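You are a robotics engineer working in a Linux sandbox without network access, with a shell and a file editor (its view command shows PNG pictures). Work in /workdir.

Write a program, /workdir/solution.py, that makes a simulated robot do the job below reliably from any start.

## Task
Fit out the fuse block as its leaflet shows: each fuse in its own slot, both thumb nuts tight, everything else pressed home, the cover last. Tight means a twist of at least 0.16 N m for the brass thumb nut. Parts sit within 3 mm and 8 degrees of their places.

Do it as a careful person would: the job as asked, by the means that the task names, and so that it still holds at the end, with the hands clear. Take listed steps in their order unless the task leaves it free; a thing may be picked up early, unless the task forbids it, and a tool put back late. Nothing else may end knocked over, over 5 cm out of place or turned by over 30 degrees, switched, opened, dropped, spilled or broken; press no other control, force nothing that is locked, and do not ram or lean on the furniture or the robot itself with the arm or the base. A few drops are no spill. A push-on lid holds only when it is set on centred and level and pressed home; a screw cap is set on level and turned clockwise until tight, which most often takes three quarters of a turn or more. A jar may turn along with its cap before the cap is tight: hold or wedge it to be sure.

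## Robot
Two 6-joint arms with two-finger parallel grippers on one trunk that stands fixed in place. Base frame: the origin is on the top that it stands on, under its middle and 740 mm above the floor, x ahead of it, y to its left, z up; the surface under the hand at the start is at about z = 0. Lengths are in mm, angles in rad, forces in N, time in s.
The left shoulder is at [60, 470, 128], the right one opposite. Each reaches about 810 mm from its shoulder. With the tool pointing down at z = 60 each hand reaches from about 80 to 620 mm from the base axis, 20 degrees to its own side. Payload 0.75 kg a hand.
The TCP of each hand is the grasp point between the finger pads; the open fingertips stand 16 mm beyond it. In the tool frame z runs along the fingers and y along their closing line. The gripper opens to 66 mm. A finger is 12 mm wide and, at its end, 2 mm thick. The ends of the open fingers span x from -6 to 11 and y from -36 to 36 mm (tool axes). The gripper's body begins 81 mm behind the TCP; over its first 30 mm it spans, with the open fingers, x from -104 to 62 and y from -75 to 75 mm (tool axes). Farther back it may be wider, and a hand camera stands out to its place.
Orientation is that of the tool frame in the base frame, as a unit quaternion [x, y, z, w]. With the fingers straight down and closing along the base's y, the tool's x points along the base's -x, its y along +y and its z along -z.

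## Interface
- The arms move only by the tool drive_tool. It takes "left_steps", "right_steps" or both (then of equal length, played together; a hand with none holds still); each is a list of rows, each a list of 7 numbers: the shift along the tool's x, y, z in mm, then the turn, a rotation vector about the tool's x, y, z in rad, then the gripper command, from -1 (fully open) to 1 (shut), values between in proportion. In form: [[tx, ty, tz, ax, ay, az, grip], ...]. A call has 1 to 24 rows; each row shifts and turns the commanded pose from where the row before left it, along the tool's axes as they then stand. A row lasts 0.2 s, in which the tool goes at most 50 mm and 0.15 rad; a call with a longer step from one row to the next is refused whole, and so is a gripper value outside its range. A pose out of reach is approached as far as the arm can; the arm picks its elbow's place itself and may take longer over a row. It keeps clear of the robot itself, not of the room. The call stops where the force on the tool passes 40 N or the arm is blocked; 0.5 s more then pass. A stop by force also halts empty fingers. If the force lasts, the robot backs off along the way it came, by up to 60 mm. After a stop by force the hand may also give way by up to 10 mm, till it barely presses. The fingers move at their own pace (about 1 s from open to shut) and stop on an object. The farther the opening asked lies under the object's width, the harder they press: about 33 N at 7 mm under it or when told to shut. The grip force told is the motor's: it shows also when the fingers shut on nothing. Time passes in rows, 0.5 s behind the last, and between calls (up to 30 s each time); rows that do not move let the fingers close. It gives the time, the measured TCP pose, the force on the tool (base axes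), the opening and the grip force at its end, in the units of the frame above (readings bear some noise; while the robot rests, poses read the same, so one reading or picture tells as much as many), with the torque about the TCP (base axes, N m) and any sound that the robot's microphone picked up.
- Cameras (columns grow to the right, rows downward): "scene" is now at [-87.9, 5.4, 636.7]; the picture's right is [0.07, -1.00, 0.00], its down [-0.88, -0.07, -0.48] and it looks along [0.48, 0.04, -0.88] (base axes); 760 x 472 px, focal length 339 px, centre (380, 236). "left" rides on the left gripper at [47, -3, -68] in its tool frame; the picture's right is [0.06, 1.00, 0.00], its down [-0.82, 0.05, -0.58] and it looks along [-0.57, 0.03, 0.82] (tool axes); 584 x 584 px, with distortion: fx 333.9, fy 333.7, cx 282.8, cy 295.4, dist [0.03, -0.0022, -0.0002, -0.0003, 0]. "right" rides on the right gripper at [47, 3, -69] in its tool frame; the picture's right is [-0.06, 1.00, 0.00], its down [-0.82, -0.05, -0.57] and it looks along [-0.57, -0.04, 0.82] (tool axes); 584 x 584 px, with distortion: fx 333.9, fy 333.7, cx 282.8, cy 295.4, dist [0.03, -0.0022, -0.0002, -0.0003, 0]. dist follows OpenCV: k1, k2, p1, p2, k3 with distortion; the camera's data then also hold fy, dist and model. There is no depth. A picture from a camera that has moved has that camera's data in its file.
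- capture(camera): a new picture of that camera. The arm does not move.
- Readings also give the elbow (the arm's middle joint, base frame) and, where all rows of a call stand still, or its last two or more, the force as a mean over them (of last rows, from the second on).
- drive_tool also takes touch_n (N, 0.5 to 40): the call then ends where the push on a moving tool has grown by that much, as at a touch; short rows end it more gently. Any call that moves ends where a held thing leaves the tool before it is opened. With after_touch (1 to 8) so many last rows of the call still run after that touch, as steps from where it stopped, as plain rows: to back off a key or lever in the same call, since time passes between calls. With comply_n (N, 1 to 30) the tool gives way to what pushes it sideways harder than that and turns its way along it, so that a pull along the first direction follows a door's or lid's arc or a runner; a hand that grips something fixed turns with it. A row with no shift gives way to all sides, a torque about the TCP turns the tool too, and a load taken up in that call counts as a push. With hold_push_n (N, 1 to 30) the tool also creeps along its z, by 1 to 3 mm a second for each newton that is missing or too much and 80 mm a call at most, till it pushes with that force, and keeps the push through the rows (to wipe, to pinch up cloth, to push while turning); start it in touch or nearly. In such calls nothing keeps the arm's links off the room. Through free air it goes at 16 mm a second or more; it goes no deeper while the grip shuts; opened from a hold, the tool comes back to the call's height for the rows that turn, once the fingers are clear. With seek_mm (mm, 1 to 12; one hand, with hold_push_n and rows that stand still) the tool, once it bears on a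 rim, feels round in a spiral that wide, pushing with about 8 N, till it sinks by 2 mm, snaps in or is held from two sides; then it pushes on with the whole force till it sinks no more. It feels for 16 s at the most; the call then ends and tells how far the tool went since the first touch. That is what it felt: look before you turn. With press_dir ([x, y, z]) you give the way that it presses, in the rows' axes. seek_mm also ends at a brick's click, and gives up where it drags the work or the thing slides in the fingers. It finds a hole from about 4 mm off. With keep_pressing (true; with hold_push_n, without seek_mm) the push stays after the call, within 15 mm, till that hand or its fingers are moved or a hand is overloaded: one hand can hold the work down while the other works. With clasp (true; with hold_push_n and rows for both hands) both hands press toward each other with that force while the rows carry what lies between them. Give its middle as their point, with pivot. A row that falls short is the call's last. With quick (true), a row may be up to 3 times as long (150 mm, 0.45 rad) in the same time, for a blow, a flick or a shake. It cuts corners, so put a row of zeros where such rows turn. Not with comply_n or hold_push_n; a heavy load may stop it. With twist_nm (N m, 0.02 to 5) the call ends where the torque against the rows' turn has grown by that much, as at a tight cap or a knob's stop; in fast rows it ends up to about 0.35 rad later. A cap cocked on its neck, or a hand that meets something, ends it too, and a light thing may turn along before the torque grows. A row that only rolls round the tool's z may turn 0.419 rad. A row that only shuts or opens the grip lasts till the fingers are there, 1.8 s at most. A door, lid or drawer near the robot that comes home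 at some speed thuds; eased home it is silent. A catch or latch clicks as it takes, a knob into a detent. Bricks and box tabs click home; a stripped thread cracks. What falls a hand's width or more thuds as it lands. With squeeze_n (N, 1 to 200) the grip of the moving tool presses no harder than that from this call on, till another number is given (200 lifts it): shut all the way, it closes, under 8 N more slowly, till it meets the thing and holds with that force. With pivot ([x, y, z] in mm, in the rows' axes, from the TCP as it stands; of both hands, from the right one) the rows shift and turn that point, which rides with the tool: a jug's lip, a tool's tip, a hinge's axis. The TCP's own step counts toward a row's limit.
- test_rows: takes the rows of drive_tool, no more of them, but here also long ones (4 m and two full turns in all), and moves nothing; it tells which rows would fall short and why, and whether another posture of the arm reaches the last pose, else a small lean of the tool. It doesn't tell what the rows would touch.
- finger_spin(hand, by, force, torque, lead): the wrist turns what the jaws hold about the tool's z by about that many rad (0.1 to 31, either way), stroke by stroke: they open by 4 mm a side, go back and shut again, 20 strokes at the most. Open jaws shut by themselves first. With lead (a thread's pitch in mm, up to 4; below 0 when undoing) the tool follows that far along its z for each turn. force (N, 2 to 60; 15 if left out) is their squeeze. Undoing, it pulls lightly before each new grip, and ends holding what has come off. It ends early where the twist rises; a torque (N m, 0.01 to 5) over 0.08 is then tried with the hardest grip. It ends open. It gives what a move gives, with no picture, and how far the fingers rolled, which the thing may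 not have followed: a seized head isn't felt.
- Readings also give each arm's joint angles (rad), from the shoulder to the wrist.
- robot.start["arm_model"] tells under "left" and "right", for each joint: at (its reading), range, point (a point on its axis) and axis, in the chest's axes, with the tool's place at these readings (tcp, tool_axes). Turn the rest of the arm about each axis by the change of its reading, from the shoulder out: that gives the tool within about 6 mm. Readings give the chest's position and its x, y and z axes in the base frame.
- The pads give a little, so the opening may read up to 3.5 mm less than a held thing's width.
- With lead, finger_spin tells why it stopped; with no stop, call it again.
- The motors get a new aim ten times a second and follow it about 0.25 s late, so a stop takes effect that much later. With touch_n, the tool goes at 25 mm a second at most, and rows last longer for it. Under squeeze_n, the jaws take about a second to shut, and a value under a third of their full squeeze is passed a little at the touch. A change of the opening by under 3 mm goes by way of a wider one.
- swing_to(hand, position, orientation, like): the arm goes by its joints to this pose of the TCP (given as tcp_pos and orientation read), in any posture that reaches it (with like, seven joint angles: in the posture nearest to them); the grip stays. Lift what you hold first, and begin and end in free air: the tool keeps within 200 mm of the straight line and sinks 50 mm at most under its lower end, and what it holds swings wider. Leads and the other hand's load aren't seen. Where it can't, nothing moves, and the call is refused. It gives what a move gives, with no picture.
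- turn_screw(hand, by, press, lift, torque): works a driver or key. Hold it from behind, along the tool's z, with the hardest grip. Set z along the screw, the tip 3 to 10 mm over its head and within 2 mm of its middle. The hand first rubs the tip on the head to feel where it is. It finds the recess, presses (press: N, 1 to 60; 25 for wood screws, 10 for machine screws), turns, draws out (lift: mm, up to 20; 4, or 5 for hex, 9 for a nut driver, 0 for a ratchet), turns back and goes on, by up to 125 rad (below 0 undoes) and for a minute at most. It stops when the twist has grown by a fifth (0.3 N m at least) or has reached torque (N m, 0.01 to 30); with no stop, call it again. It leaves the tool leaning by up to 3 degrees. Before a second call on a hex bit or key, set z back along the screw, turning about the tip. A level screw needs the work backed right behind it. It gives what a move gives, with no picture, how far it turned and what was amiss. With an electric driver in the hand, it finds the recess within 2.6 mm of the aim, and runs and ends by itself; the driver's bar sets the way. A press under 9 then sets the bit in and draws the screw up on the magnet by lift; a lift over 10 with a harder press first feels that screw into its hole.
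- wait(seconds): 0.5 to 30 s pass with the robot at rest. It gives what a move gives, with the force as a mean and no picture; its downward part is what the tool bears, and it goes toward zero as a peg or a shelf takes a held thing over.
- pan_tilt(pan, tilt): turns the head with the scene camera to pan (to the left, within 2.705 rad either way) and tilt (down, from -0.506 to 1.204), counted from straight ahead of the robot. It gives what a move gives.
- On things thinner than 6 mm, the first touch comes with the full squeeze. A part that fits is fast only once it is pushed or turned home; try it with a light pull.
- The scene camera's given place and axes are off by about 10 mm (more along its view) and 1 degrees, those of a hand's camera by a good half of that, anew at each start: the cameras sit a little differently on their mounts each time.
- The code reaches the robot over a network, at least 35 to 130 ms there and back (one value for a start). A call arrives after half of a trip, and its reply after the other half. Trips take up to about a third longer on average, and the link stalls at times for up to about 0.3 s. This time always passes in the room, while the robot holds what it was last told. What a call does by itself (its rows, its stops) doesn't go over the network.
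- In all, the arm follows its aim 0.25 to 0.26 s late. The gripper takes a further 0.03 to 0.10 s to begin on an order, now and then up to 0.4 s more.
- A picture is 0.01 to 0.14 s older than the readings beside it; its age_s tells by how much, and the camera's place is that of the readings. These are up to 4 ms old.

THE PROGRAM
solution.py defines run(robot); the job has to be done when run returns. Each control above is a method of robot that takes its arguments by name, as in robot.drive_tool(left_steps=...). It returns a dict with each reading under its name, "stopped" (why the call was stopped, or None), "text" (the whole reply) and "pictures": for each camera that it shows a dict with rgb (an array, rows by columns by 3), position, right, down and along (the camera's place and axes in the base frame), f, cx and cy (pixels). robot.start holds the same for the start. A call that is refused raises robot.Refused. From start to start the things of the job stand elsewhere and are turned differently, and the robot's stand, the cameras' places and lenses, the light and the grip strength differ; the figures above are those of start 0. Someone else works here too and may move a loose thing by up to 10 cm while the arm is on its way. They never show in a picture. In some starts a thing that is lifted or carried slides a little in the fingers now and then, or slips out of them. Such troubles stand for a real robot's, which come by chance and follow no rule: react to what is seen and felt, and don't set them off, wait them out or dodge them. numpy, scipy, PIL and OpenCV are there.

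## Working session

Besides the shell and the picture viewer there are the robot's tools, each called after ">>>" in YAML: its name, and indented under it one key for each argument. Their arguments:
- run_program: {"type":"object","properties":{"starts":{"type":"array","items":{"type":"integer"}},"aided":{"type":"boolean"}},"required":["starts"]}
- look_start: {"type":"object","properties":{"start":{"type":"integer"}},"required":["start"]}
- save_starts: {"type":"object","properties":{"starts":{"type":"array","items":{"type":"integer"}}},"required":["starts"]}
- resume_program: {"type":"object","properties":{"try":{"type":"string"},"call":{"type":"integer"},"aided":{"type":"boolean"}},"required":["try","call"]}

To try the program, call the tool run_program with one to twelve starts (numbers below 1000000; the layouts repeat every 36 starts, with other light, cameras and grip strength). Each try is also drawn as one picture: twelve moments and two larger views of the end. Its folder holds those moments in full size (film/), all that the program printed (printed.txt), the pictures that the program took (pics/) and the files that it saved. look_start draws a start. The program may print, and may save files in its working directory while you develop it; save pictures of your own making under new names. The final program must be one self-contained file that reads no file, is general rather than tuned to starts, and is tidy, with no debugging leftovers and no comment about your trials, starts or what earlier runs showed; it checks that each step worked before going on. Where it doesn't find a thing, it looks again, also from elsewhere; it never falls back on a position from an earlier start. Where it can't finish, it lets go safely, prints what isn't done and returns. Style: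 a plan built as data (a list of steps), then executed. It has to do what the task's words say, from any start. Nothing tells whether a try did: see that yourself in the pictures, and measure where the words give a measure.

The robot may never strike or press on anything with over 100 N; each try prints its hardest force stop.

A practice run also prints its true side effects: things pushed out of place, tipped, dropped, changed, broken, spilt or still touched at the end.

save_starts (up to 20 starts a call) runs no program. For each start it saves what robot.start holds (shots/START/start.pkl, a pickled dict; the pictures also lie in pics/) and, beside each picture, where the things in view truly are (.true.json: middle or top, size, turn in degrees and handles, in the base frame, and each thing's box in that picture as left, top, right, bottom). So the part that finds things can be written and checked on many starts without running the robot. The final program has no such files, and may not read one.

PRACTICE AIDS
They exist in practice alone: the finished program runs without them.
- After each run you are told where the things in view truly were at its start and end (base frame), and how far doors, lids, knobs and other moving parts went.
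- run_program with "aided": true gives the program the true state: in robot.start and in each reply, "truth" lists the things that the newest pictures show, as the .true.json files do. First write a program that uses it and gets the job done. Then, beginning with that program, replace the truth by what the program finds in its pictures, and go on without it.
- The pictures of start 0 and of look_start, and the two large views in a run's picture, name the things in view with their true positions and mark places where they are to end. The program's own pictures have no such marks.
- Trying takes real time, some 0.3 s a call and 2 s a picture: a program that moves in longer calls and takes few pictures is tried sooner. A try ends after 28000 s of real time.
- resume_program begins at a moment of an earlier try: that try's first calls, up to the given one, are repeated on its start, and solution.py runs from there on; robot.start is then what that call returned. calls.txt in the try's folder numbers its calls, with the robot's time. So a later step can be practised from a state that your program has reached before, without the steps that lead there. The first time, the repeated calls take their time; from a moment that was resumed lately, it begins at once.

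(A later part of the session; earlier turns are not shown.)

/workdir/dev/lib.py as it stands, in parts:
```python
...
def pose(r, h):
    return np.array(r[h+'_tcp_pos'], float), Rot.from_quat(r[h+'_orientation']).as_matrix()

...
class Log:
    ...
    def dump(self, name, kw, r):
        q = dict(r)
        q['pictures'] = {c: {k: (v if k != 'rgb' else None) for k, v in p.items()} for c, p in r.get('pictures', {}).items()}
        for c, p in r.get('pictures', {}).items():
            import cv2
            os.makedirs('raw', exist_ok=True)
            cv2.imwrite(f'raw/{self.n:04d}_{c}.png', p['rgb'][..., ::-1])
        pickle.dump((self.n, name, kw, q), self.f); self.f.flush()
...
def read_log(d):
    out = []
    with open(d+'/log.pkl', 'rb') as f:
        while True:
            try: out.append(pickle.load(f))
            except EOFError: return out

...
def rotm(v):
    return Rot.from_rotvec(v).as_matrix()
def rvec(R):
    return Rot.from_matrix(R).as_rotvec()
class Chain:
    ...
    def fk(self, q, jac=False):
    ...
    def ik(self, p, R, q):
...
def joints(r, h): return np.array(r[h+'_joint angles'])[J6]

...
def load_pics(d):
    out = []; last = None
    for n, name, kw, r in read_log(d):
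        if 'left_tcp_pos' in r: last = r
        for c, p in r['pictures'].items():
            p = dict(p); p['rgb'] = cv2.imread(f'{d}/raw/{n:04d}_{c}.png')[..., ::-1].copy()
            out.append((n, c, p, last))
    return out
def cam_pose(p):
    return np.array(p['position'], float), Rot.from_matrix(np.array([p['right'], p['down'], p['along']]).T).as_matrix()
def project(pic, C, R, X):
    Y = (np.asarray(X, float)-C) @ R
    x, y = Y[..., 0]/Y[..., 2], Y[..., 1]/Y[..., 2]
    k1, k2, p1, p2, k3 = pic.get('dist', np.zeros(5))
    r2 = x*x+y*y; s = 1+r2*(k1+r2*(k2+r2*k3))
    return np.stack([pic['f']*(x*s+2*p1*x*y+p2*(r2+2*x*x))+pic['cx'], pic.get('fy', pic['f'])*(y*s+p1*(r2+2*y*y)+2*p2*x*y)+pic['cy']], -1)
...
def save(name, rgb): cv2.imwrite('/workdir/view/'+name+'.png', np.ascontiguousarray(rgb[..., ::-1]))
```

View /workdir/view/a.png

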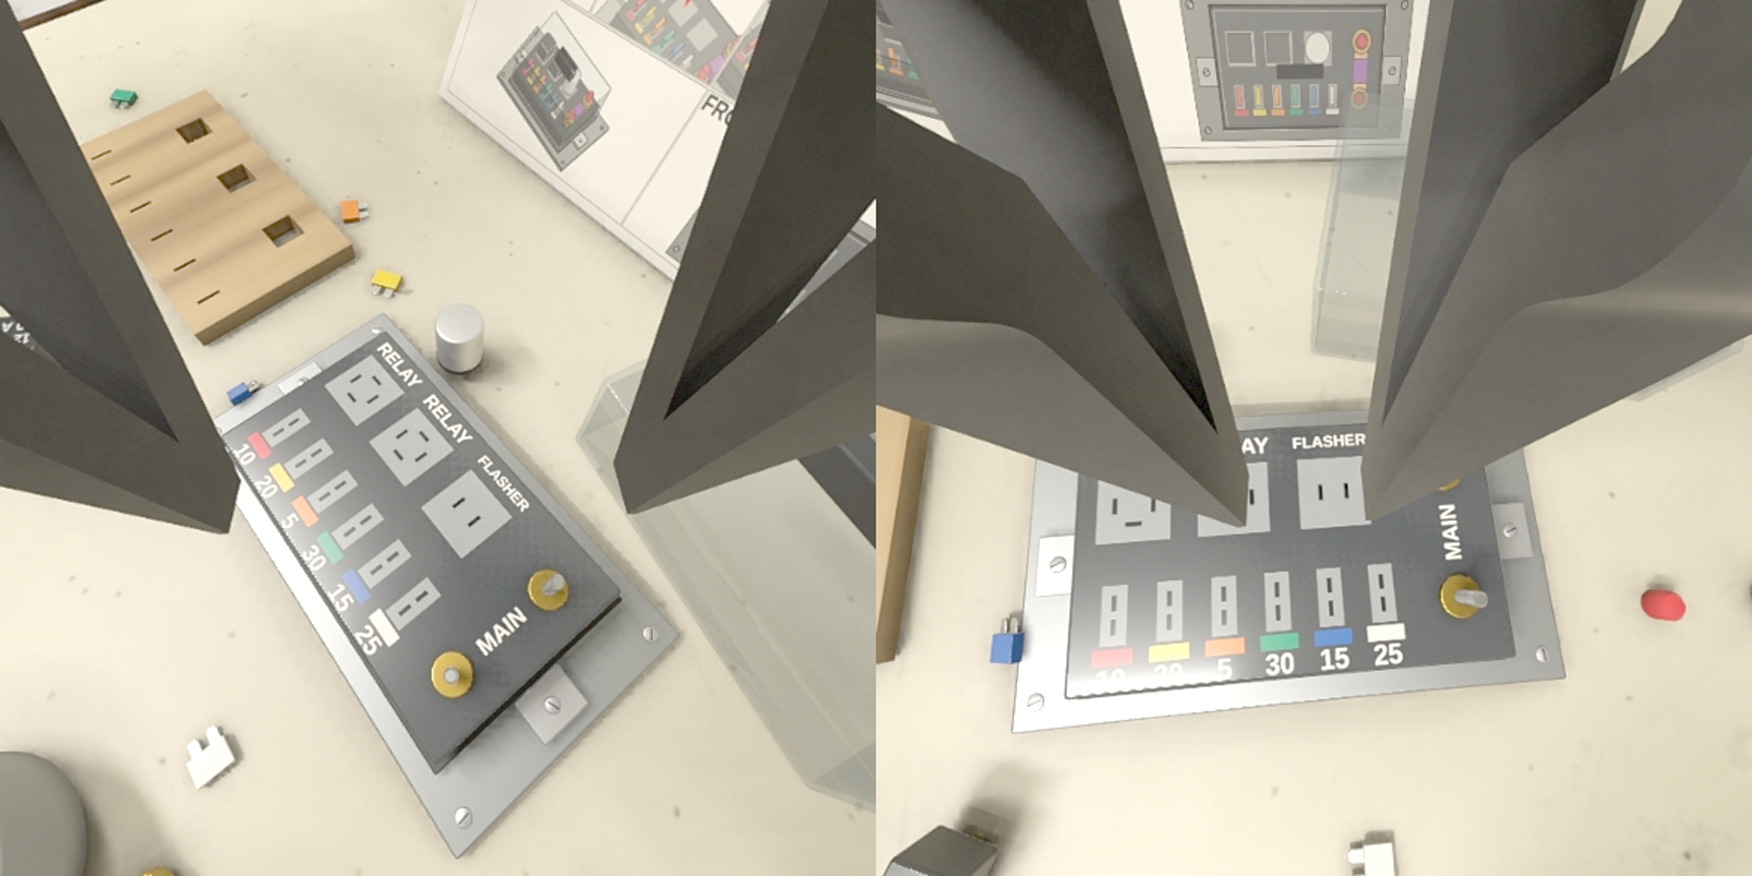

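View /workdir/view/b.png

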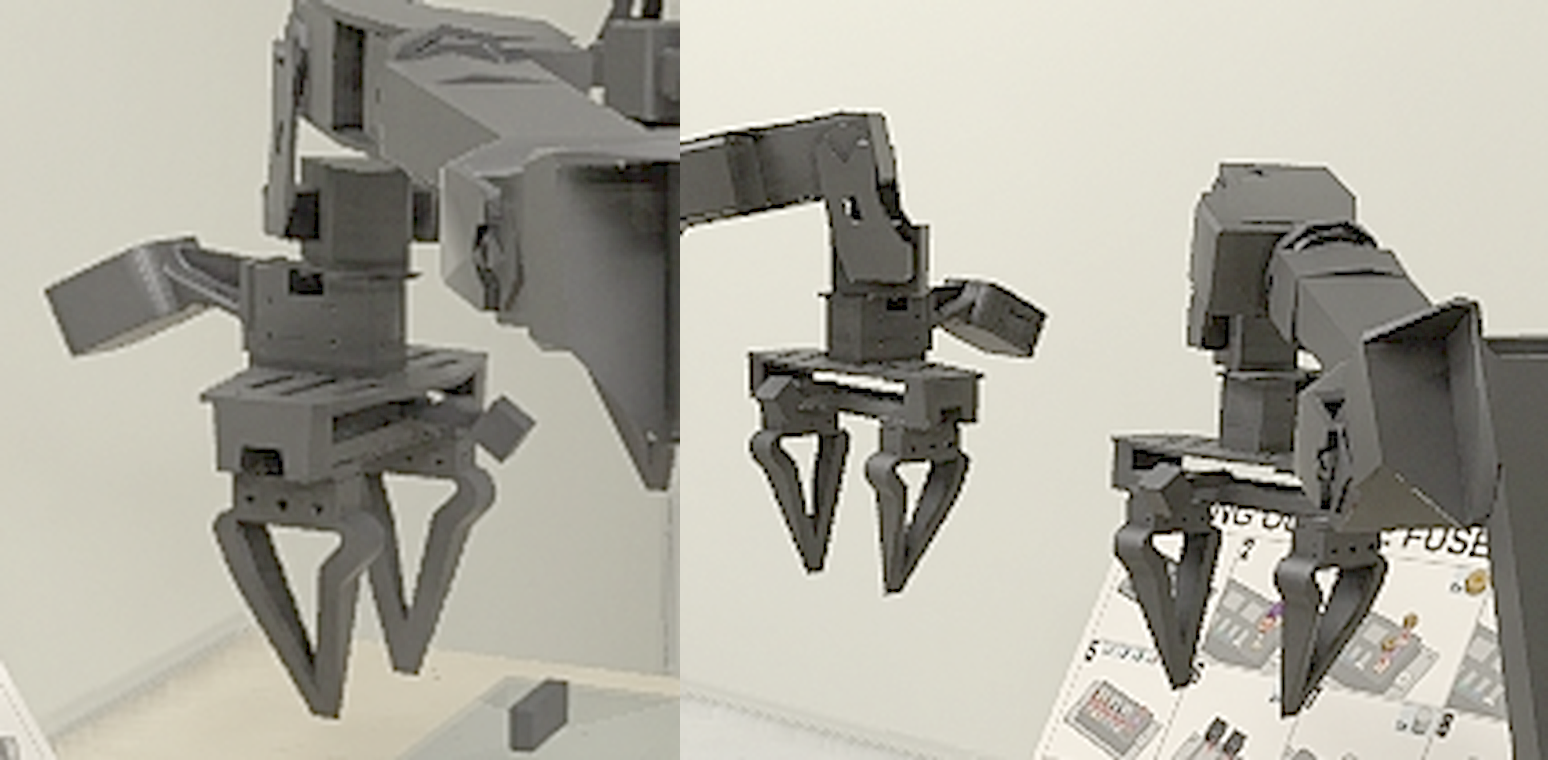

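```bash
cd /workdir; cat > dev/a7.py <<'EOF'
from lib import *
from scipy.optimize import least_squares
exec(open('a5.py').read().split('for s in range(4):')[0].split('obs2.pkl\', \'rb\'))')[1])
obs = pickle.load(open('obs2.pkl', 'rb'))
def rays(pic, uv):
    K = np.array([[pic['f'], 0, pic['cx']], [0, pic.get('fy', pic['f']), pic['cy']], [0, 0, 1]])
    n = cv2.undistortPoints(np.asarray(uv, float).reshape(-1, 1, 2), K, np.array(pic.get('dist', np.zeros(5)), float)).reshape(-1, 2)
    return np.c_[n, np.ones(len(n))]
out = {}
tiles = []
for s in range(4):
    st = read_log(f'/workdir/runs/006_start{s}')[0][3]
    ch = {h: Chain(st['arm_model'][h]) for h in ('left', 'right')}
    O = [o for o in obs if o['s'] == s]
    for o in O:
        h = o['h']; p, R = pose(o['r'], h); o['q'] = ch[h].ik(p, R, joints(o['r'], h))
        C, Rc = cam_pose(o['pic']); o['mc'] = R.T @ (C-p); o['mR'] = R.T @ Rc
    def res(x):
        out = []
        for o in O:
            a = x[7:19] if o['h'] == 'left' else x[19:]
            p, R = ch[o['h']].fk(o['q']+a[:6]/1000)
            C = p+R @ (o['mc']+a[6:9]); Rc = R @ rotm(a[9:12]/1000) @ o['mR']
            Rb = rotm([0, 0, x[5]/1000]); Cb = np.r_[x[:2], 38]+Rb @ o['C']
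            out.append(np.r_[C-Cb, rvec(Rc @ (Rb @ o['R']).T)*200])
        return np.array(out)
    prior = np.r_[0, 0, 1, 1, 1, 0, 1, np.tile(np.r_[[1/40]*6, [1/5]*3, [1/10]*3], 2)]*.5
    x0 = np.zeros(31); x0[:2] = 245, 0
    r = least_squares(lambda x: np.r_[res(x).ravel(), x*prior], x0, max_nfev=6)
    E = res(r.x)
    pics = load_pics(f'/workdir/runs/006_start{s}')
    for h, a in (('left', r.x[7:19]), ('right', r.x[19:])):
        oo = [o for o in O if o['h'] == h]
        mc = np.mean([o['mc'] for o in oo], 0); mR = Rot.from_matrix([o['mR'] for o in oo]).mean().as_matrix()
        ims = [p['rgb'].astype(np.float32).mean(-1) for n, c, p, rr in pics if c == h and rr[h+'_opening'] > 65]
        im = np.percentile(ims, 85, axis=0).astype(np.float32)
        out[s, h] = dict(mc=mc+a[6:9], mR=rotm(a[9:12]/1000) @ mR, im=im, pic=oo[0]['pic'], mc0=mc, mR0=mR)
        print(s, h, 'given', mc, 'd', a[6:], 'sd', np.std([o['mc'] for o in oo], 0), E.std(0))
        o = np.mean([rr[h+'_opening'] for n, c, p, rr in pics if c == h and rr[h+'_opening'] > 65])
        # rectify on the inner faces y=+-o/2
        row = []
        for sg in (-1, 1):
            xs = np.arange(-25, 25, .2); zs = np.arange(-25, 25, .2)
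            X = np.stack(np.broadcast_arrays(xs[None], sg*o/2, zs[:, None]), -1)
            uv = project(oo[0]['pic'], out[s, h]['mc'], out[s, h]['mR'], X).astype(np.float32)
            t = cv2.cvtColor(cv2.remap(im, uv[..., 0], uv[..., 1], cv2.INTER_LINEAR).astype(np.uint8), cv2.COLOR_GRAY2RGB)
            cv2.line(t, (0, 205), (250, 205), (255, 0, 0)); cv2.line(t, (95, 0), (95, 250), (255, 0, 0)); cv2.line(t, (155, 0), (155, 250), (255, 0, 0))
            row.append(t)
        tiles.append(np.hstack(row))
save('a', np.vstack([np.hstack(tiles[i:i+2]) for i in range(0, 8, 2)]))
pickle.dump(out, open('mounts.pkl', 'wb'))
EOF
cd dev; python3 a7.py
```

```text
0 left given [ 46.45  -3.2  -68.69] d [ 0.88 -2.07 -0.34  2.93  6.93  3.18] sd [0.52 1.07 0.35] [0.6  0.41 0.32 0.28 0.57 0.14]
0 right given [ 47.02   2.65 -68.25] d [-3.4  -4.49  8.52 -7.33  3.72  1.66] sd [0.21 0.21 0.19] [0.6  0.41 0.32 0.28 0.57 0.14]
1 left given [ 47.74  -3.24 -68.95] d [-2.57 -1.93 -0.93 -9.1  -2.67 -1.  ] sd [0.7  0.94 0.42] [0.41 0.43 0.41 0.16 0.24 0.16]
1 right given [ 47.18   2.84 -68.24] d [-1.59 -4.79  1.01 -3.26 12.02  3.71] sd [0.24 0.31 0.16] [0.41 0.43 0.41 0.16 0.24 0.16]
2 left given [ 46.11  -3.18 -69.01] d [-0.93  3.97  0.83  5.18 -6.47 -0.14] sd [0.58 1.08 0.35] [0.39 0.35 0.43 0.28 0.39 0.2 ]
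2 right given [ 46.74   2.68 -68.26] d [  3.94   1.61  -1.58 -11.42  -2.96  -1.09] sd [0.24 0.21 0.22] [0.39 0.35 0.43 0.28 0.39 0.2 ]
3 left given [ 46.39  -2.34 -69.  ] d [ -3.34   1.71   4.18 -13.51  11.38  -0.9 ] sd [0.89 0.33 0.31] [0.63 0.34 0.56 0.35 0.36 0.19]
3 right given [ 46.99   2.9  -68.29] d [ 2.06 -3.55 -5.53 -3.19  8.73  2.99] sd [0.18 0.3  0.15] [0.63 0.34 0.56 0.35 0.36 0.19]
```

View /workdir/view/a.png

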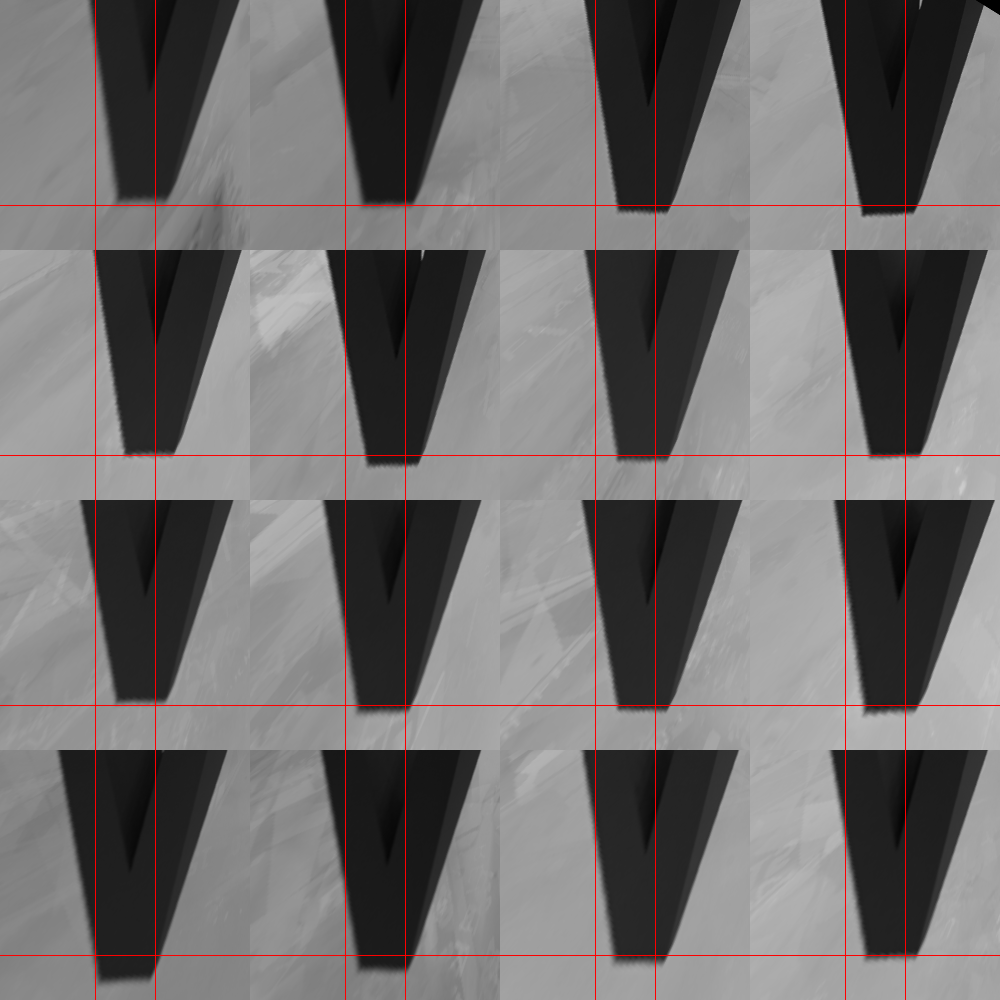

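```bash
cd /workdir; cat > dev/a8.py <<'EOF'
from blk import *
from scipy.optimize import least_squares
M = pickle.load(open('mounts.pkl', 'rb'))
def model(t, o=66.):
    xa, xb, zt, a1, a3, x3 = t
    P = []; N = []
    for sg in (-1, 1):
        for a, b, n in (([xa-a1*2, .06, zt-2], [xa-a1*36, 1.08, zt-36], 18), ([xa+1.5, 0, zt], [xb-1.5, 0, zt], 8), ([x3+a3*3, 1.5+.66, zt-3], [x3+a3*36, 1.5+.22*36, zt-36], 18)):
            a = np.array(a); b = np.array(b)
            for f in np.linspace(0, 1, n):
                p = a+(b-a)*f; d = (b-a)*[1, sg, 1]; p[1] = sg*(o/2+p[1]); P.append(p); N.append(d/np.linalg.norm(d))
    return np.array(P), np.array(N)
def meas(m, C, R, t, rng):
    P, D = model(t); pic = m['pic']
    uv = project(pic, C, R, P); d = project(pic, C, R, P+.1*D)-uv; n = np.c_[d[:, 1], -d[:, 0]]/np.linalg.norm(d, axis=1)[:, None]
    n *= np.sign(((uv-project(pic, C, R, np.c_[P[:, 0]*0+4, P[:, 1], P[:, 2]-5]))*n).sum(1))[:, None]
    s = np.arange(-rng-1, rng+1.01, .5); xy = (uv[:, None]+n[:, None]*s[None, :, None]).astype(np.float32)
    v = cv2.remap(cv2.GaussianBlur(m['im'], (0, 0), .8), xy[..., 0], xy[..., 1], cv2.INTER_LINEAR)
    g = v[:, 2:]-v[:, :-2]; s = s[1:-1]; k = np.clip(g.argmax(1), 1, len(s)-2); i = np.arange(len(P))
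    a, b, c = g[i, k-1], g[i, k], g[i, k+1]
    return uv+n*(s[k]+.25*(a-c)/np.minimum(a-2*b+c, -1e-3))[:, None], n
keys = list(M); x = np.r_[-2, 8.3, 16.5, .19, .25, 8.3, np.zeros(48)]
def mount(x, i):
    a = x[6+6*i:12+6*i]; m = M[keys[i]]
    return m['mc']+a[:3], rotm(a[3:]/1000) @ m['mR']
for rng in (20, 8, 4):
    E = [meas(M[k], *mount(x, i), x[:6], rng) for i, k in enumerate(keys)]
    def res(x):
        P = model(x[:6])[0]
        return np.concatenate([((project(M[k]['pic'], *mount(x, i), P)-E[i][0])*E[i][1]).sum(1) for i, k in enumerate(keys)])
    x = least_squares(lambda x: np.r_[res(x), x[6:]*np.tile([.5, .5, .5, .1, .1, .1], 8), (x[1]-x[5])*.1], x, loss='soft_l1', f_scale=.5).x
    print(x[:6].round(3).tolist(), res(x).std())
for i, k in enumerate(keys):
    C, R = mount(x, i)
    print(k, x[6+6*i:12+6*i], 'total', C-M[k]['mc0'], rvec(R @ M[k]['mR0'].T)*1000)
s, h = 0, 'right'; C, R = mount(x, keys.index((s, h)))
tiles = []
for n, c, p, rr in load_pics(f'/workdir/runs/006_start{s}'):
    if c == h and n in (70, 73, 76, 79):
        im = cv2.resize(np.clip((p['rgb']/255.)**.5*300, 0, 255).astype(np.uint8), None, fx=3, fy=3, interpolation=cv2.INTER_CUBIC)
        print(rr[h+'_opening'])
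        for uv in project(p, C, R, model(x[:6], rr[h+'_opening'])[0]): cv2.circle(im, tuple(int(round(v*3+1)) for v in uv), 2, (255, 0, 0), -1)
        tiles.append(im[650:1050, 400:1300])
save('a', np.vstack([np.hstack(tiles[:2]), np.hstack(tiles[2:])]))
EOF
cd dev; python3 a8.py
```

```text
[-2.012, 6.137, 17.137, 0.227, 0.265, 8.048] 1.381035962609559
[-2.026, 7.96, 17.123, 0.227, 0.265, 8.011] 0.46492241485004276
[-2.029, 8.275, 17.123, 0.227, 0.265, 8.017] 0.27310691213142896
(0, 'left') [ 0.05  0.51  0.64  6.18  4.43 -4.44] total [ 0.93 -1.57  0.29] [ 9.14 11.34 -1.24]
(0, 'right') [ 0.03  0.46 -0.44  7.43 -1.45 -7.89] total [-3.37 -4.03  8.09] [ 0.12  2.3  -6.22]
(1, 'left') [-0.39  0.79  0.22  5.37 -7.52 -2.91] total [-2.96 -1.14 -0.71] [ -3.74 -10.17  -3.94]
(1, 'right') [-0.06  0.74 -0.23  7.52 -2.84  3.8 ] total [-1.65 -4.06  0.78] [4.23 9.16 7.55]
(2, 'left') [ 0.72 -0.4   0.96 -4.14 -1.28 -8.78] total [-0.21  3.56  1.79] [ 1.02 -7.77 -8.9 ]
(2, 'right') [-0.96 -0.44 -0.49 -3.41  8.75 -4.06] total [ 2.98  1.17 -2.07] [-14.84   5.81  -5.09]
(3, 'left') [ 2.49 -0.03 -2.5  -0.41 -3.15  9.95] total [-0.85  1.69  1.69] [-13.98   8.16   9.02]
(3, 'right') [-0.54  0.35  0.66  4.88  3.28  0.34] total [ 1.52 -3.19 -4.87] [ 1.69 12.    3.35]
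65.9
42.8
20.0
0.0
```

View /workdir/view/a.png

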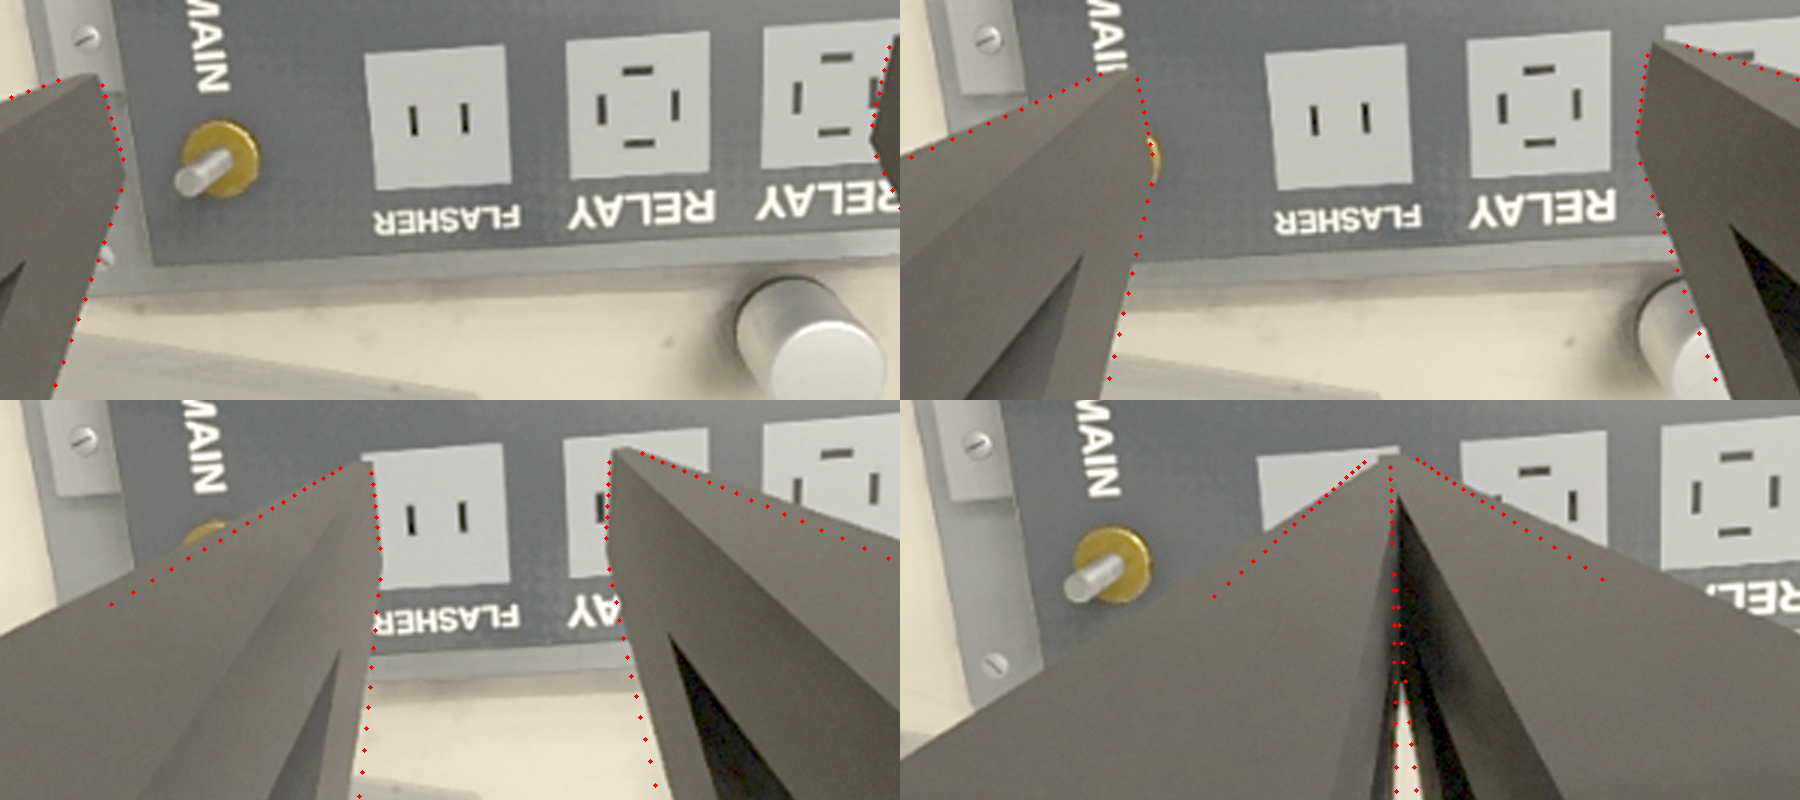

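```bash
cd /workdir; mkdir -p src; cat > src/p1_base.py <<'EOF'
"""Fit out the fuse block: strip, thumb nuts, boots, fuses, relays, flasher, cover.

Lengths are in mm and angles in rad. A pose is a 4 x 4 matrix, in the base frame unless its name says otherwise.
"""
from dataclasses import dataclass, field
from itertools import product

import cv2
import numpy as np
from scipy.spatial.transform import Rotation

cv2.setNumThreads(1)
PI = np.pi
DEG = PI / 180


class Setback(Exception):
    """A step did not work out; the message says what was seen or felt."""


# ---------------------------------------------------------------- poses

def shift(x=0.0, y=0.0, z=0.0):
    pose = np.eye(4)
    pose[:3, 3] = x, y, z
    return pose


def turn(x=0.0, y=0.0, z=0.0):
    pose = np.eye(4)
    pose[:3, :3] = cv2.Rodrigues(np.array([x, y, z], float))[0]
    return pose


def inv(pose):
    out = np.eye(4)
    out[:3, :3] = pose[:3, :3].T
    out[:3, 3] = -pose[:3, 3] @ pose[:3, :3]
    return out


def apply(pose, points):
    return np.asarray(points, float) @ pose[:3, :3].T + pose[:3, 3]


def rotvec(pose):
    return Rotation.from_matrix(pose[:3, :3]).as_rotvec()


def nudge(pose, step):
    """The pose shifted by step[:3] and turned about its own origin by step[3:], both along the outer axes."""
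    out = turn(*step[3:]) @ pose
    out[:3, 3] = pose[:3, 3] + step[:3]
    return out


def gap(start, end):
    """The step for which nudge(start, step) is end."""
    return np.r_[end[:3, 3] - start[:3, 3], rotvec(end @ start.T * np.outer([1, 1, 1, 0], [1, 1, 1, 0])
                                                  if False else end[:3, :3] @ start[:3, :3].T)]


def heading(pose):
    return np.arctan2(pose[1, 0], pose[0, 0])


def wrap(angle, period=2 * PI):
    return (angle + period / 2) % period - period / 2


def norm(vectors):
    return np.linalg.norm(vectors, axis=-1)


def jacobian(function, x, step=1e-2):
    value = function(x)
    return value, np.array([function(x + step * unit) - value for unit in np.eye(len(x))]).T / step


DOWN = turn(y=PI)
LEVER = np.array([1, 1, 1, 200, 200, 200.0])   # weighs shifts against turns
EOF
python3 - <<'EOF'
import re
s=open('/workdir/src/p1_base.py').read()
a=s.index('    return np.r_[end[:3, 3]'); b=s.index('\n\n\ndef heading')
s=s[:a]+"    return np.r_[end[:3, 3] - start[:3, 3], rotvec(end[:3, :3] @ start[:3, :3].T)]"+s[b:]
open('/workdir/src/p1_base.py','w').write(s)
EOF
cat > src/p2_arm.py <<'EOF'
# ---------------------------------------------------------------- arm

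MOVING_JOINTS = [0, 1, 3, 4, 5, 6]
UPPER_ARM = np.array([59.55, 0, 300.0])
FOREARM = 300.0
HAND_LENGTH = 199.7
FULL_OPENING = 66.0
DEAD_BAND = np.array([4.0, 10.0, 12.0, 2.0, 4.0, 4.0]) / 1000   # a moving joint trails its aim by this much


class Chain:
    """Kinematics of one arm: waist, shoulder, elbow and a spherical wrist."""

    def __init__(self, model, chest):
        self.shoulder = np.array(model["point"][1]) + chest
        self.sense = np.sign(model["axis"][0][2])
        self.limits = np.array(model["range"])[MOVING_JOINTS]

    def frames(self, q):
        """The frames of waist, shoulder, elbow, forearm roll, wrist, hand roll and TCP."""
        steps = (shift(*self.shoulder) @ turn(z=self.sense * q[0]), turn(y=q[1]), shift(*UPPER_ARM) @ turn(y=q[2]),
                 shift(z=FOREARM) @ turn(z=self.sense * q[3]), turn(y=q[4]), turn(z=self.sense * q[5]),
                 shift(z=HAND_LENGTH))
        frames = [steps[0]]
        for step in steps[1:]:
            frames.append(frames[-1] @ step)
        return frames

    def pose(self, q):
        return self.frames(q)[-1]

    def jacobian(self, q):
        frames = self.frames(q)
        axes = np.array([f[:3, 2] * self.sense if j in (0, 3, 5) else f[:3, 1] for j, f in enumerate(frames[:6])])
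        levers = frames[6][:3, 3] - np.array([f[:3, 3] for f in frames[:6]])
        return np.vstack([np.cross(axes, levers).T, axes.T])

    def solve(self, pose, near=None, margin=0.06):
        """Joint angles for the pose with the elbow up and the wrist as it is in near; None if out of reach."""
        wrist = apply(pose, [0, 0, -HAND_LENGTH]) - self.shoulder
        upper, span = norm(UPPER_ARM), norm(wrist)
        if not 150 < span < upper + FOREARM - 10:
            return None
        azimuth = np.arctan2(wrist[1], wrist[0])
        slope = np.arctan2(norm(wrist[:2]), wrist[2])
        shoulder = (slope - np.arccos((upper ** 2 + span ** 2 - FOREARM ** 2) / (2 * upper * span))
                    - np.arctan2(UPPER_ARM[0], UPPER_ARM[2]))
        forearm = slope + np.arccos((FOREARM ** 2 + span ** 2 - upper ** 2) / (2 * FOREARM * span))
        rest = (turn(z=azimuth) @ turn(y=forearm)).T @ pose
        options = []
        for flip in (1,) if near is None else (1, -1):
            q = np.array([self.sense * azimuth, shoulder, forearm - shoulder,
                          self.sense * np.arctan2(flip * rest[1, 2], flip * rest[0, 2]),
                          flip * np.arccos(np.clip(rest[2, 2], -1, 1)),
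                          self.sense * np.arctan2(flip * rest[2, 1], -flip * rest[2, 0])])
            options.append(q)
        q = min(options, key=lambda q: 0 if near is None else abs(q[3] - near[3]))
        return q if np.all((q > self.limits[:, 0] + margin) & (q < self.limits[:, 1] - margin)) else None


class Arm:
    """One arm with its hand camera. q holds the motors' readings; the true joints lie at q + offsets."""

    def __init__(self, robot, side):
        self.robot, self.side = robot, side
        start = robot.start
        self.chain = Chain(start["arm_model"][side], np.array([0, 0, round(start["chest position"][2])]))
        self.offsets = np.zeros(6)
        self.lag = np.zeros(6)   # aim minus reading, for each joint
        self.grip = -1.0
        self.read(start)
        self.given_mount = inv(self.chain.pose(self.q)) @ given_pose(start["pictures"][side])
        self.mount = self.given_mount

    def read(self, reply):
        read_pose = shift(*reply[self.side + "_tcp_pos"])
        read_pose[:3, :3] = Rotation.from_quat(reply[self.side + "_orientation"]).as_matrix()
        self.q = self.sharpen(np.array(reply[self.side + "_joint angles"])[MOVING_JOINTS], read_pose, 1500)
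        self.opening = reply[self.side + "_opening"]
        self.force = np.array(reply[self.side + "_contact_force"])
        self.reply = reply

    def sharpen(self, q, read_pose, turn_weight):
        """Refines coarse joint readings by the finer reading of the tool's pose."""
        weights = np.r_[[15] * 3, [turn_weight] * 3]
        matrix = np.vstack([self.chain.jacobian(q) * weights[:, None], 1000 * np.eye(6)])
        wanted = np.r_[gap(self.chain.pose(q), read_pose) * weights, np.zeros(6)]
        return q + np.linalg.lstsq(matrix, wanted, rcond=None)[0]

    def pose(self, q=None):
        return self.chain.pose((self.q if q is None else q) + self.offsets)

    def solve(self, pose, near=None):
        q = self.chain.solve(pose, near)
        return None if q is None else q - self.offsets

    def look(self):
        picture = self.robot.capture(camera=self.side)["pictures"][self.side]
        q = self.sharpen(self.q, given_pose(picture) @ inv(self.given_mount), 5000)
        return View(picture, self, q)

    def rows(self, aims):
        """Rows that lead the commanded pose through the given joint aims."""
        rows, last = [], self.q + self.lag
        for aim in aims:
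            for count in range(1, 60):
                poses = [self.chain.pose(last + (aim - last) * i / count) for i in range(count + 1)]
                steps = [inv(a) @ b for a, b in zip(poses, poses[1:])]
                if all(norm(s[:3, 3]) < 45 and norm(rotvec(s)) < 0.145 for s in steps):
                    break
            rows += [[*map(float, s[:3, 3]), *map(float, rotvec(s)), self.grip] for s in steps]
            last = aim
        return rows

    def drive(self, aims, rest=0, **options):
        """Plays the aims, then rests for some rows. Gives the reason for a stop, or None."""
        rows = self.rows(aims) + [[0.0] * 6 + [self.grip]] * rest
        aim = aims[-1] if len(aims) else self.q + self.lag
        for first in range(0, len(rows), 24):
            reply = self.robot.drive_tool(**{self.side + "_steps": rows[first:first + 24]}, **options)
            self.read(reply)
            if reply["stopped"]:
                self.lag = np.zeros(6)
                return reply["stopped"]
        self.lag = aim - self.q
        return None

    def set_opening(self, opening, **options):
        self.grip = float(np.clip(1 - 2 * opening / FULL_OPENING, -1, 1))
        return self.drive([], rest=1, **options)
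EOF
cat > src/p3_vision.py <<'EOF'
# ---------------------------------------------------------------- pictures

def given_pose(picture):
    pose = shift(*picture["position"])
    pose[:3, :3] = Rotation.from_matrix(np.array([picture["right"], picture["down"], picture["along"]]).T).as_matrix()
    return pose


class View:
    """A picture of a hand camera with its lens and the posture in which it was taken."""

    def __init__(self, picture, arm, q):
        self.rgb, self.arm, self.q, self.opening = picture["rgb"], arm, q, arm.opening
        self.focal = np.array([picture["f"], picture.get("fy", picture["f"])])
        self.centre = np.array([picture["cx"], picture["cy"]])
        self.dist = np.array(picture.get("dist", np.zeros(5)), float)

    @property
    def pose(self):
        return self.arm.pose(self.q) @ self.arm.mount

    def project(self, points, pose=None):
        local = apply(inv(self.pose if pose is None else pose), points)
        x, y = np.moveaxis(local[..., :2] / np.maximum(local[..., 2:], 1.0), -1, 0)
        k1, k2, p1, p2, k3 = self.dist
        r2 = np.minimum(x * x + y * y, 4.0)
        scale = 1 + r2 * (k1 + r2 * (k2 + r2 * k3))
        return np.stack([x * scale + 2 * p1 * x * y + p2 * (r2 + 2 * x * x),
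                         y * scale + 2 * p2 * x * y + p1 * (r2 + 2 * y * y)], -1) * self.focal + self.centre

    def on_plane(self, pixels, height):
        """Where the rays through the pixels meet a level plane."""
        matrix = np.array([[self.focal[0], 0, self.centre[0]], [0, self.focal[1], self.centre[1]], [0, 0, 1]])
        flat = cv2.undistortPoints(np.array(pixels, float).reshape(-1, 1, 2), matrix, self.dist).reshape(-1, 2)
        pose = self.pose
        rays = np.c_[flat, np.ones(len(flat))] @ pose[:3, :3].T
        return pose[:3, 3] + rays * ((height - pose[2, 3]) / np.minimum(rays[:, 2:], -0.02))

    def from_above(self, image, xs, ys, height):
        """The image as seen straight from above on a level plane: rows follow xs, columns ys."""
        pixels = self.project(np.stack(np.broadcast_arrays(xs[:, None], ys[None], height), -1))
        return sample(image, pixels)


def sample(image, pixels):
    pixels = pixels.astype(np.float32)
    return cv2.remap(image, pixels[..., 0], pixels[..., 1], cv2.INTER_LINEAR, borderMode=cv2.BORDER_REPLICATE)


def blur(image, sigma):
    return cv2.GaussianBlur(np.asarray(image, np.float32), (0, 0), sigma)


def find_edges(image, pixels, normals, reach):
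    """The steepest rise of the image along each normal: its place and its steepness (0 where there is none)."""
    steps = np.arange(-reach - 1, reach + 1.01, 0.5)
    values = sample(image, pixels[:, None] + normals[:, None] * steps[None, :, None])
    slopes, steps = values[:, 2:] - values[:, :-2], steps[1:-1]
    best = np.clip(np.argmax(slopes * (1 - 0.3 * (steps / reach) ** 2), 1), 1, len(steps) - 2)
    before, peak, after = (slopes[np.arange(len(best)), best + k] for k in (-1, 0, 1))
    inside = np.all((pixels > reach) & (pixels < np.array(image.shape[1::-1]) - reach - 1), 1)
    found = inside & (peak >= before) & (peak >= after)
    offset = steps[best] + 0.25 * (before - after) / np.minimum(before - 2 * peak + after, -1e-3)
    return pixels + normals * offset[:, None], np.where(found, np.maximum(peak, 0), 0)


def align(view, image, camera, points, tangents, normals, reaches, prior, contrast=12.0):
    """Moves a camera pose till the model's edges, bright on their normals' side, lie on those of the image.

    Gives the pose, its information matrix (for steps scaled by LEVER) and which points found their edge.
    """
    first = camera
    for reach in reaches:
        pixels = view.project(points, camera)
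        along = view.project(points + 0.1 * tangents, camera) - pixels
        across = along[:, ::-1] * [1, -1] / np.maximum(norm(along), 1e-9)[:, None]
        across *= np.sign(np.sum((view.project(points + 0.1 * normals, camera) - pixels) * across, 1))[:, None]
        edges, steepness = find_edges(image, pixels, across, reach)
        for _ in range(3):
            misses, slopes = jacobian(
                lambda step: np.sum((view.project(points, nudge(camera, step / LEVER)) - edges) * across, 1), np.zeros(6))
            weights = np.clip(steepness / contrast - 0.3, 0, 1) / (1 + (misses / (0.2 * reach)) ** 2)
            information = slopes.T @ (slopes * weights[:, None])
            pull = prior * gap(first, camera) * LEVER
            step = np.linalg.solve(information + prior * np.eye(6), -slopes.T @ (weights * misses) - pull)
            camera = nudge(camera, step / LEVER)
    return camera, information, (weights > 0) & (np.abs(misses) < 1)


# ---------------------------------------------------------------- the block's printed top and the fingers

BLOCK_TOP = 38.0
FUSE_X, FUSE_YS = -24.0, 76.0 - 23.0 * np.arange(6)
SOCKET_X, RELAY_YS, FLASHER_Y = 21.8, (69.05, 25.0), -21.05


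def block_print():
    """The printed rectangles in the block's frame: x, y, length, width and whether they are light (1) or dark (-1)."""
    shapes = []
    for y in FUSE_YS:
        shapes += [(FUSE_X, y, 23.9, 10.75, 1), (-40.6, y, 6.0, 16.3, 1)]
        shapes += [(FUSE_X + side * 4.63, y, 6.6, 2.1, -1) for side in (-1, 1)]
    for y in (*RELAY_YS, FLASHER_Y):
        shapes.append((SOCKET_X, y, 32.2, 32.2, 1))
    for side in (-1, 1):
        shapes.append((SOCKET_X, FLASHER_Y + side * 6.0, 7.2, 2.1, -1))
        for y in RELAY_YS:
            shapes += [(SOCKET_X, y + side * 8.42, 7.2, 2.1, -1), (SOCKET_X + side * 8.42, y, 2.1, 7.2, -1)]
    return shapes


def print_edges():
    points, normals = [], []
    for (x, y, length, width, light), side, axis in product(block_print(), (-1, 1), (0, 1)):
        outward, along = np.eye(3)[axis] * side, np.eye(3)[1 - axis]
        depth, span = (length, width) if axis == 0 else (width, length)
        count = int(span / 2.5)
        for i in range(count):
            points.append([x, y, 0] + outward * depth / 2 + along * ((i + 0.5) / count - 0.5) * (span - 1.5))
            normals.append(-light * outward)
    return np.array(points), np.cross(normals, [0, 0, 1]), np.array(normals)


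PRINT_EDGES = print_edges()


def search_block(view):
    """A first guess at the block's pose, from matching its print over the table."""
    def detail(image):
        return blur(image, 1) - blur(image, 5)

    xs, ys = np.arange(60.0, 460), np.arange(-260.0, 260)
    brightness = np.log(view.rgb.max(-1).astype(np.float32) + 20)
    best = (0, None)
    for height in BLOCK_TOP + np.array([-16, -8, 0, 8, 16]):
        top = np.clip(detail(view.from_above(brightness, xs, ys, height)), -0.15, 0.15)
        for yaw in np.arange(-12, 13, 3) * DEG:
            pattern = np.zeros((130, 210), np.float32)
            for x, y, length, width, light in block_print():
                corners = apply(turn(z=yaw), [[x + a * length / 2, y + b * width / 2, 0]
                                              for a, b in ((1, 1), (1, -1), (-1, -1), (-1, 1))])
                cv2.fillConvexPoly(pattern, np.int32((corners[:, 1::-1] + [105, 65]) * 16), float(light > 0), shift=4)
            _, score, _, (column, row) = cv2.minMaxLoc(cv2.matchTemplate(top, detail(pattern), cv2.TM_CCORR))
            if score > best[0]:
                best = score, shift(xs[row + 65], ys[column + 105], height) @ turn(z=yaw)
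    return best[1]


def finger_outline(opening):
    """Points, tangents and outward normals of the fingers' outline near their tips, in the tool frame."""
    lines = (([-2.48, 0.06, 15.1], [-10.2, 1.08, -18.9], 18), ([-0.5, 0, 17.1], [6.8, 0, 17.1], 8),
             ([8.81, 2.16, 14.1], [17.56, 9.42, -18.9], 18))
    points, tangents = [], []
    for side, (start, end, count) in product((-1, 1), lines):
        line = (np.linspace(start, end, count) + [0, opening / 2, 0]) * [1, side, 1]
        points.append(line)
        tangents.append(np.tile((line[-1] - line[0]) / norm(line[-1] - line[0]), (count, 1)))
    points = np.vstack(points)
    return points, np.vstack(tangents), np.c_[points[:, 0] - 4, 0 * points[:, 1], 5 + 0 * points[:, 2]]


def finger_mask(view):
    """True where the picture shows the hand's own fingers."""
    mask = np.zeros(view.rgb.shape[:2], np.uint8)
    corners = np.array([[-3, -0.5, 18], [9.3, -0.5, 18], [-3, 3, 18], [9.3, 3, 18],
                        [-18, 0, -45], [26, 0, -45], [-18, 24, -45], [26, 24, -45]])
    for side in (-1, 1):
        pixels = view.project((corners + [0, view.opening / 2, 0]) * [1, side, 1], view.arm.mount)
        cv2.fillConvexPoly(mask, cv2.convexHull(np.int32(pixels)), 1)
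    return mask > 0


def sight_block(view, block, reaches=(7, 5, 3, 2, 2)):
    """The camera's pose in the block's frame and its information, or None if too little of the print shows."""
    camera = inv(block) @ view.pose
    pixels = np.clip(np.int32(view.project(PRINT_EDGES[0], camera)), 0, np.array(view.rgb.shape[1::-1]) - 1)
    free = ~finger_mask(view)[pixels[:, 1], pixels[:, 0]]
    if free.sum() < 100:
        return None
    camera, information, found = align(view, blur(view.rgb.max(-1), 0.7), camera,
                                       *(part[free] for part in PRINT_EDGES), reaches, 1e-3)
    return (camera, information) if found.sum() > 100 else None


def sight_fingers(views):
    """The camera's pose in the tool frame and its information, from pictures taken with open fingers."""
    image = blur(np.percentile([view.rgb.mean(-1) for view in views], 85, axis=0), 0.8)
    outline = finger_outline(np.mean([view.opening for view in views]))
    camera, information, found = align(views[0], image, views[0].arm.given_mount, *outline, (45, 25, 12, 6, 3, 3), 0.02)
    return (camera, information) if found.mean() > 0.7 else None


class Calibration:
    """Fits the block's pose, the joints' offsets and the cameras' mounts to all sightings so far."""

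    SPREAD = np.r_[[0.03] * 6, [4.0] * 3, [0.008] * 3]   # of an arm's offsets and of its camera's mount

    def __init__(self, arms):
        self.arms, self.block = arms, None
        self.sightings, self.fingers = [], {}
        self.values = np.zeros(3 + 12 * len(arms))

    @staticmethod
    def whiten(information, floor):
        """The root of the information once a floor of uncertainty (mm) is added to the picture's own."""
        covariance = 2 * np.linalg.inv(information + 1e-3 * np.eye(6)) + floor ** 2 * np.eye(6)
        return np.linalg.cholesky(np.linalg.inv(covariance)).T

    def add_block(self, view):
        guess = search_block(view) if self.block is None else self.block
        sighting = sight_block(view, guess)
        if sighting is None and self.block is not None:
            sighting = sight_block(view, search_block(view))
        if sighting is None:
            return False
        if self.block is None:
            self.values[:3] = guess[0, 3], guess[1, 3], heading(guess) * 200
        self.sightings.append((view.arm, view.q, sighting[0], self.whiten(sighting[1], 0.35)))
        self.update()
        return True

    def add_fingers(self, views):
        sighting = sight_fingers(views)
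        if sighting is not None:
            self.fingers[views[0].arm] = sighting[0], self.whiten(sighting[1], 0.1)
        return sighting is not None

    def misfit(self, values):
        self.block = shift(values[0], values[1], BLOCK_TOP) @ turn(z=values[2] / 200)
        for arm, own in zip(self.arms, values[3:].reshape(-1, 12) * self.SPREAD):
            arm.offsets, arm.mount = own[:6], nudge(arm.given_mount, own[6:])
        to_block = inv(self.block)
        parts = [values[3:]]
        parts += [root @ (gap(seen, arm.mount) * LEVER) for arm, (seen, root) in self.fingers.items()]
        parts += [root @ (gap(seen, to_block @ arm.pose(q) @ arm.mount) * LEVER) for arm, q, seen, root in self.sightings]
        return np.concatenate(parts)

    def update(self):
        for _ in range(2):
            misses, slopes = jacobian(self.misfit, self.values, 1e-3)
            self.values -= np.linalg.lstsq(slopes, misses, rcond=None)[0]
        self.misfit(self.values)
EOF
cat > build.sh <<'EOF'
#!/bin/bash
cd /workdir; python3 - <<'PY'
import glob
open('/workdir/dev/fb.py','w').write('\n\n'.join(open(f).read() for f in sorted(glob.glob('/workdir/src/p*.py'))))
PY
EOF
chmod +x build.sh; ./build.sh; cat > dev/t1.py <<'EOF'
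import lib, pickle, time
from fb import *
class R: pass
D=[]
for i in range(36):
    r=R(); r.start=pickle.load(open(f'/workdir/shots/{i}/start.pkl','rb'))
    for h in ('left','right'):
        a=Arm(r,h); m=r.start['arm_model'][h]
        T=a.chain.pose(np.array(m['at'])[MOVING_JOINTS])
        M=shift(*(np.array(m['tcp'])+[0,0,128])); M[:3,:3]=np.array(m['tool_axes']).T
        D.append(np.r_[gap(T,M)*LEVER, np.abs(a.chain.solve(a.chain.pose(a.q))-a.q).max(), gap(a.given_mount, shift(47,3 if h=='right' else -3,-68))[:3]])
D=np.array(D); print(D.mean(0),D.std(0), sep='\n'); print(D[::2].std(0)); print(D[1::2].std(0))
for s in range(4):
    d=f'/workdir/runs/006_start{s}'
    r=R(); r.start=pickle.load(open(f'/workdir/shots/{s}/start.pkl','rb'))
    arms={h:Arm(r,h) for h in ('left','right')}
    V=[]
    for n,c,p,rr in lib.load_pics(d):
        if n==0: continue
        a=arms[c]; a.read(rr); V.append(View(p,a,a.sharpen(a.q, given_pose(p)@inv(a.given_mount),5000)))
    cal=Calibration(list(arms.values())); t=time.time()
    for a in arms.values():
        vs=[v for v in V if v.arm is a and v.opening>65][1:6]
        print(cal.add_fingers(vs), [cal.add_block(v) for v in vs], end=' ')
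    print(time.time()-t, cal.values[:3])
    E=[]
    for v in V:
        g=sight_block(v,cal.block)
        if g: E.append(gap(cal.block@g[0]@inv(v.arm.mount), v.arm.pose(v.q))*LEVER)
    E=np.array(E); print(len(E), len(V), 'tcp rms', np.sqrt((E**2).mean(0)), 'max', np.abs(E).max(0))
EOF
cd dev; python3 t1.py
```

```text
[ 0.08  0.   -0.01 -0.   -0.16 -0.    0.   -0.07  0.13  0.51]
[0.04 0.03 0.04 0.01 0.01 0.16 0.   0.83 0.71 0.36]
[0.04 0.03 0.03 0.01 0.01 0.02 0.   1.13 0.95 0.26]
[0.04 0.03 0.04 0.01 0.01 0.01 0.   0.3  0.3  0.16]
True [True, True, True, True, True] True [True, True, True, True, True] 1.5274558067321777 [238.95   5.07   3.43]
52 52 tcp rms [1.07 1.01 0.46 0.98 1.05 0.39] max [3.08 3.11 1.37 2.06 2.69 0.74]
True [True, True, True, True, True] True [True, True, True, True, True] 1.383390188217163 [287.76 -33.56   4.2 ]
44 52 tcp rms [ 9.81  6.14  5.55  7.11 10.46  2.58] max [33.15 14.98 20.99 23.07 31.73 10.57]
True [True, True, True, True, True] True [True, True, True, True, True] 1.4108383655548096 [293.42 -48.96  -2.88]
51 52 tcp rms [0.84 0.7  0.53 0.43 0.92 0.28] max [1.91 1.69 1.36 1.11 2.24 1.  ]
True [True, True, True, True, True] True [True, True, True, True, True] 1.0969772338867188 [194.46  55.6    1.41]
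52 52 tcp rms [1.21 1.   0.9  0.63 1.55 0.47] max [2.77 2.76 2.85 1.49 3.3  1.13]
```

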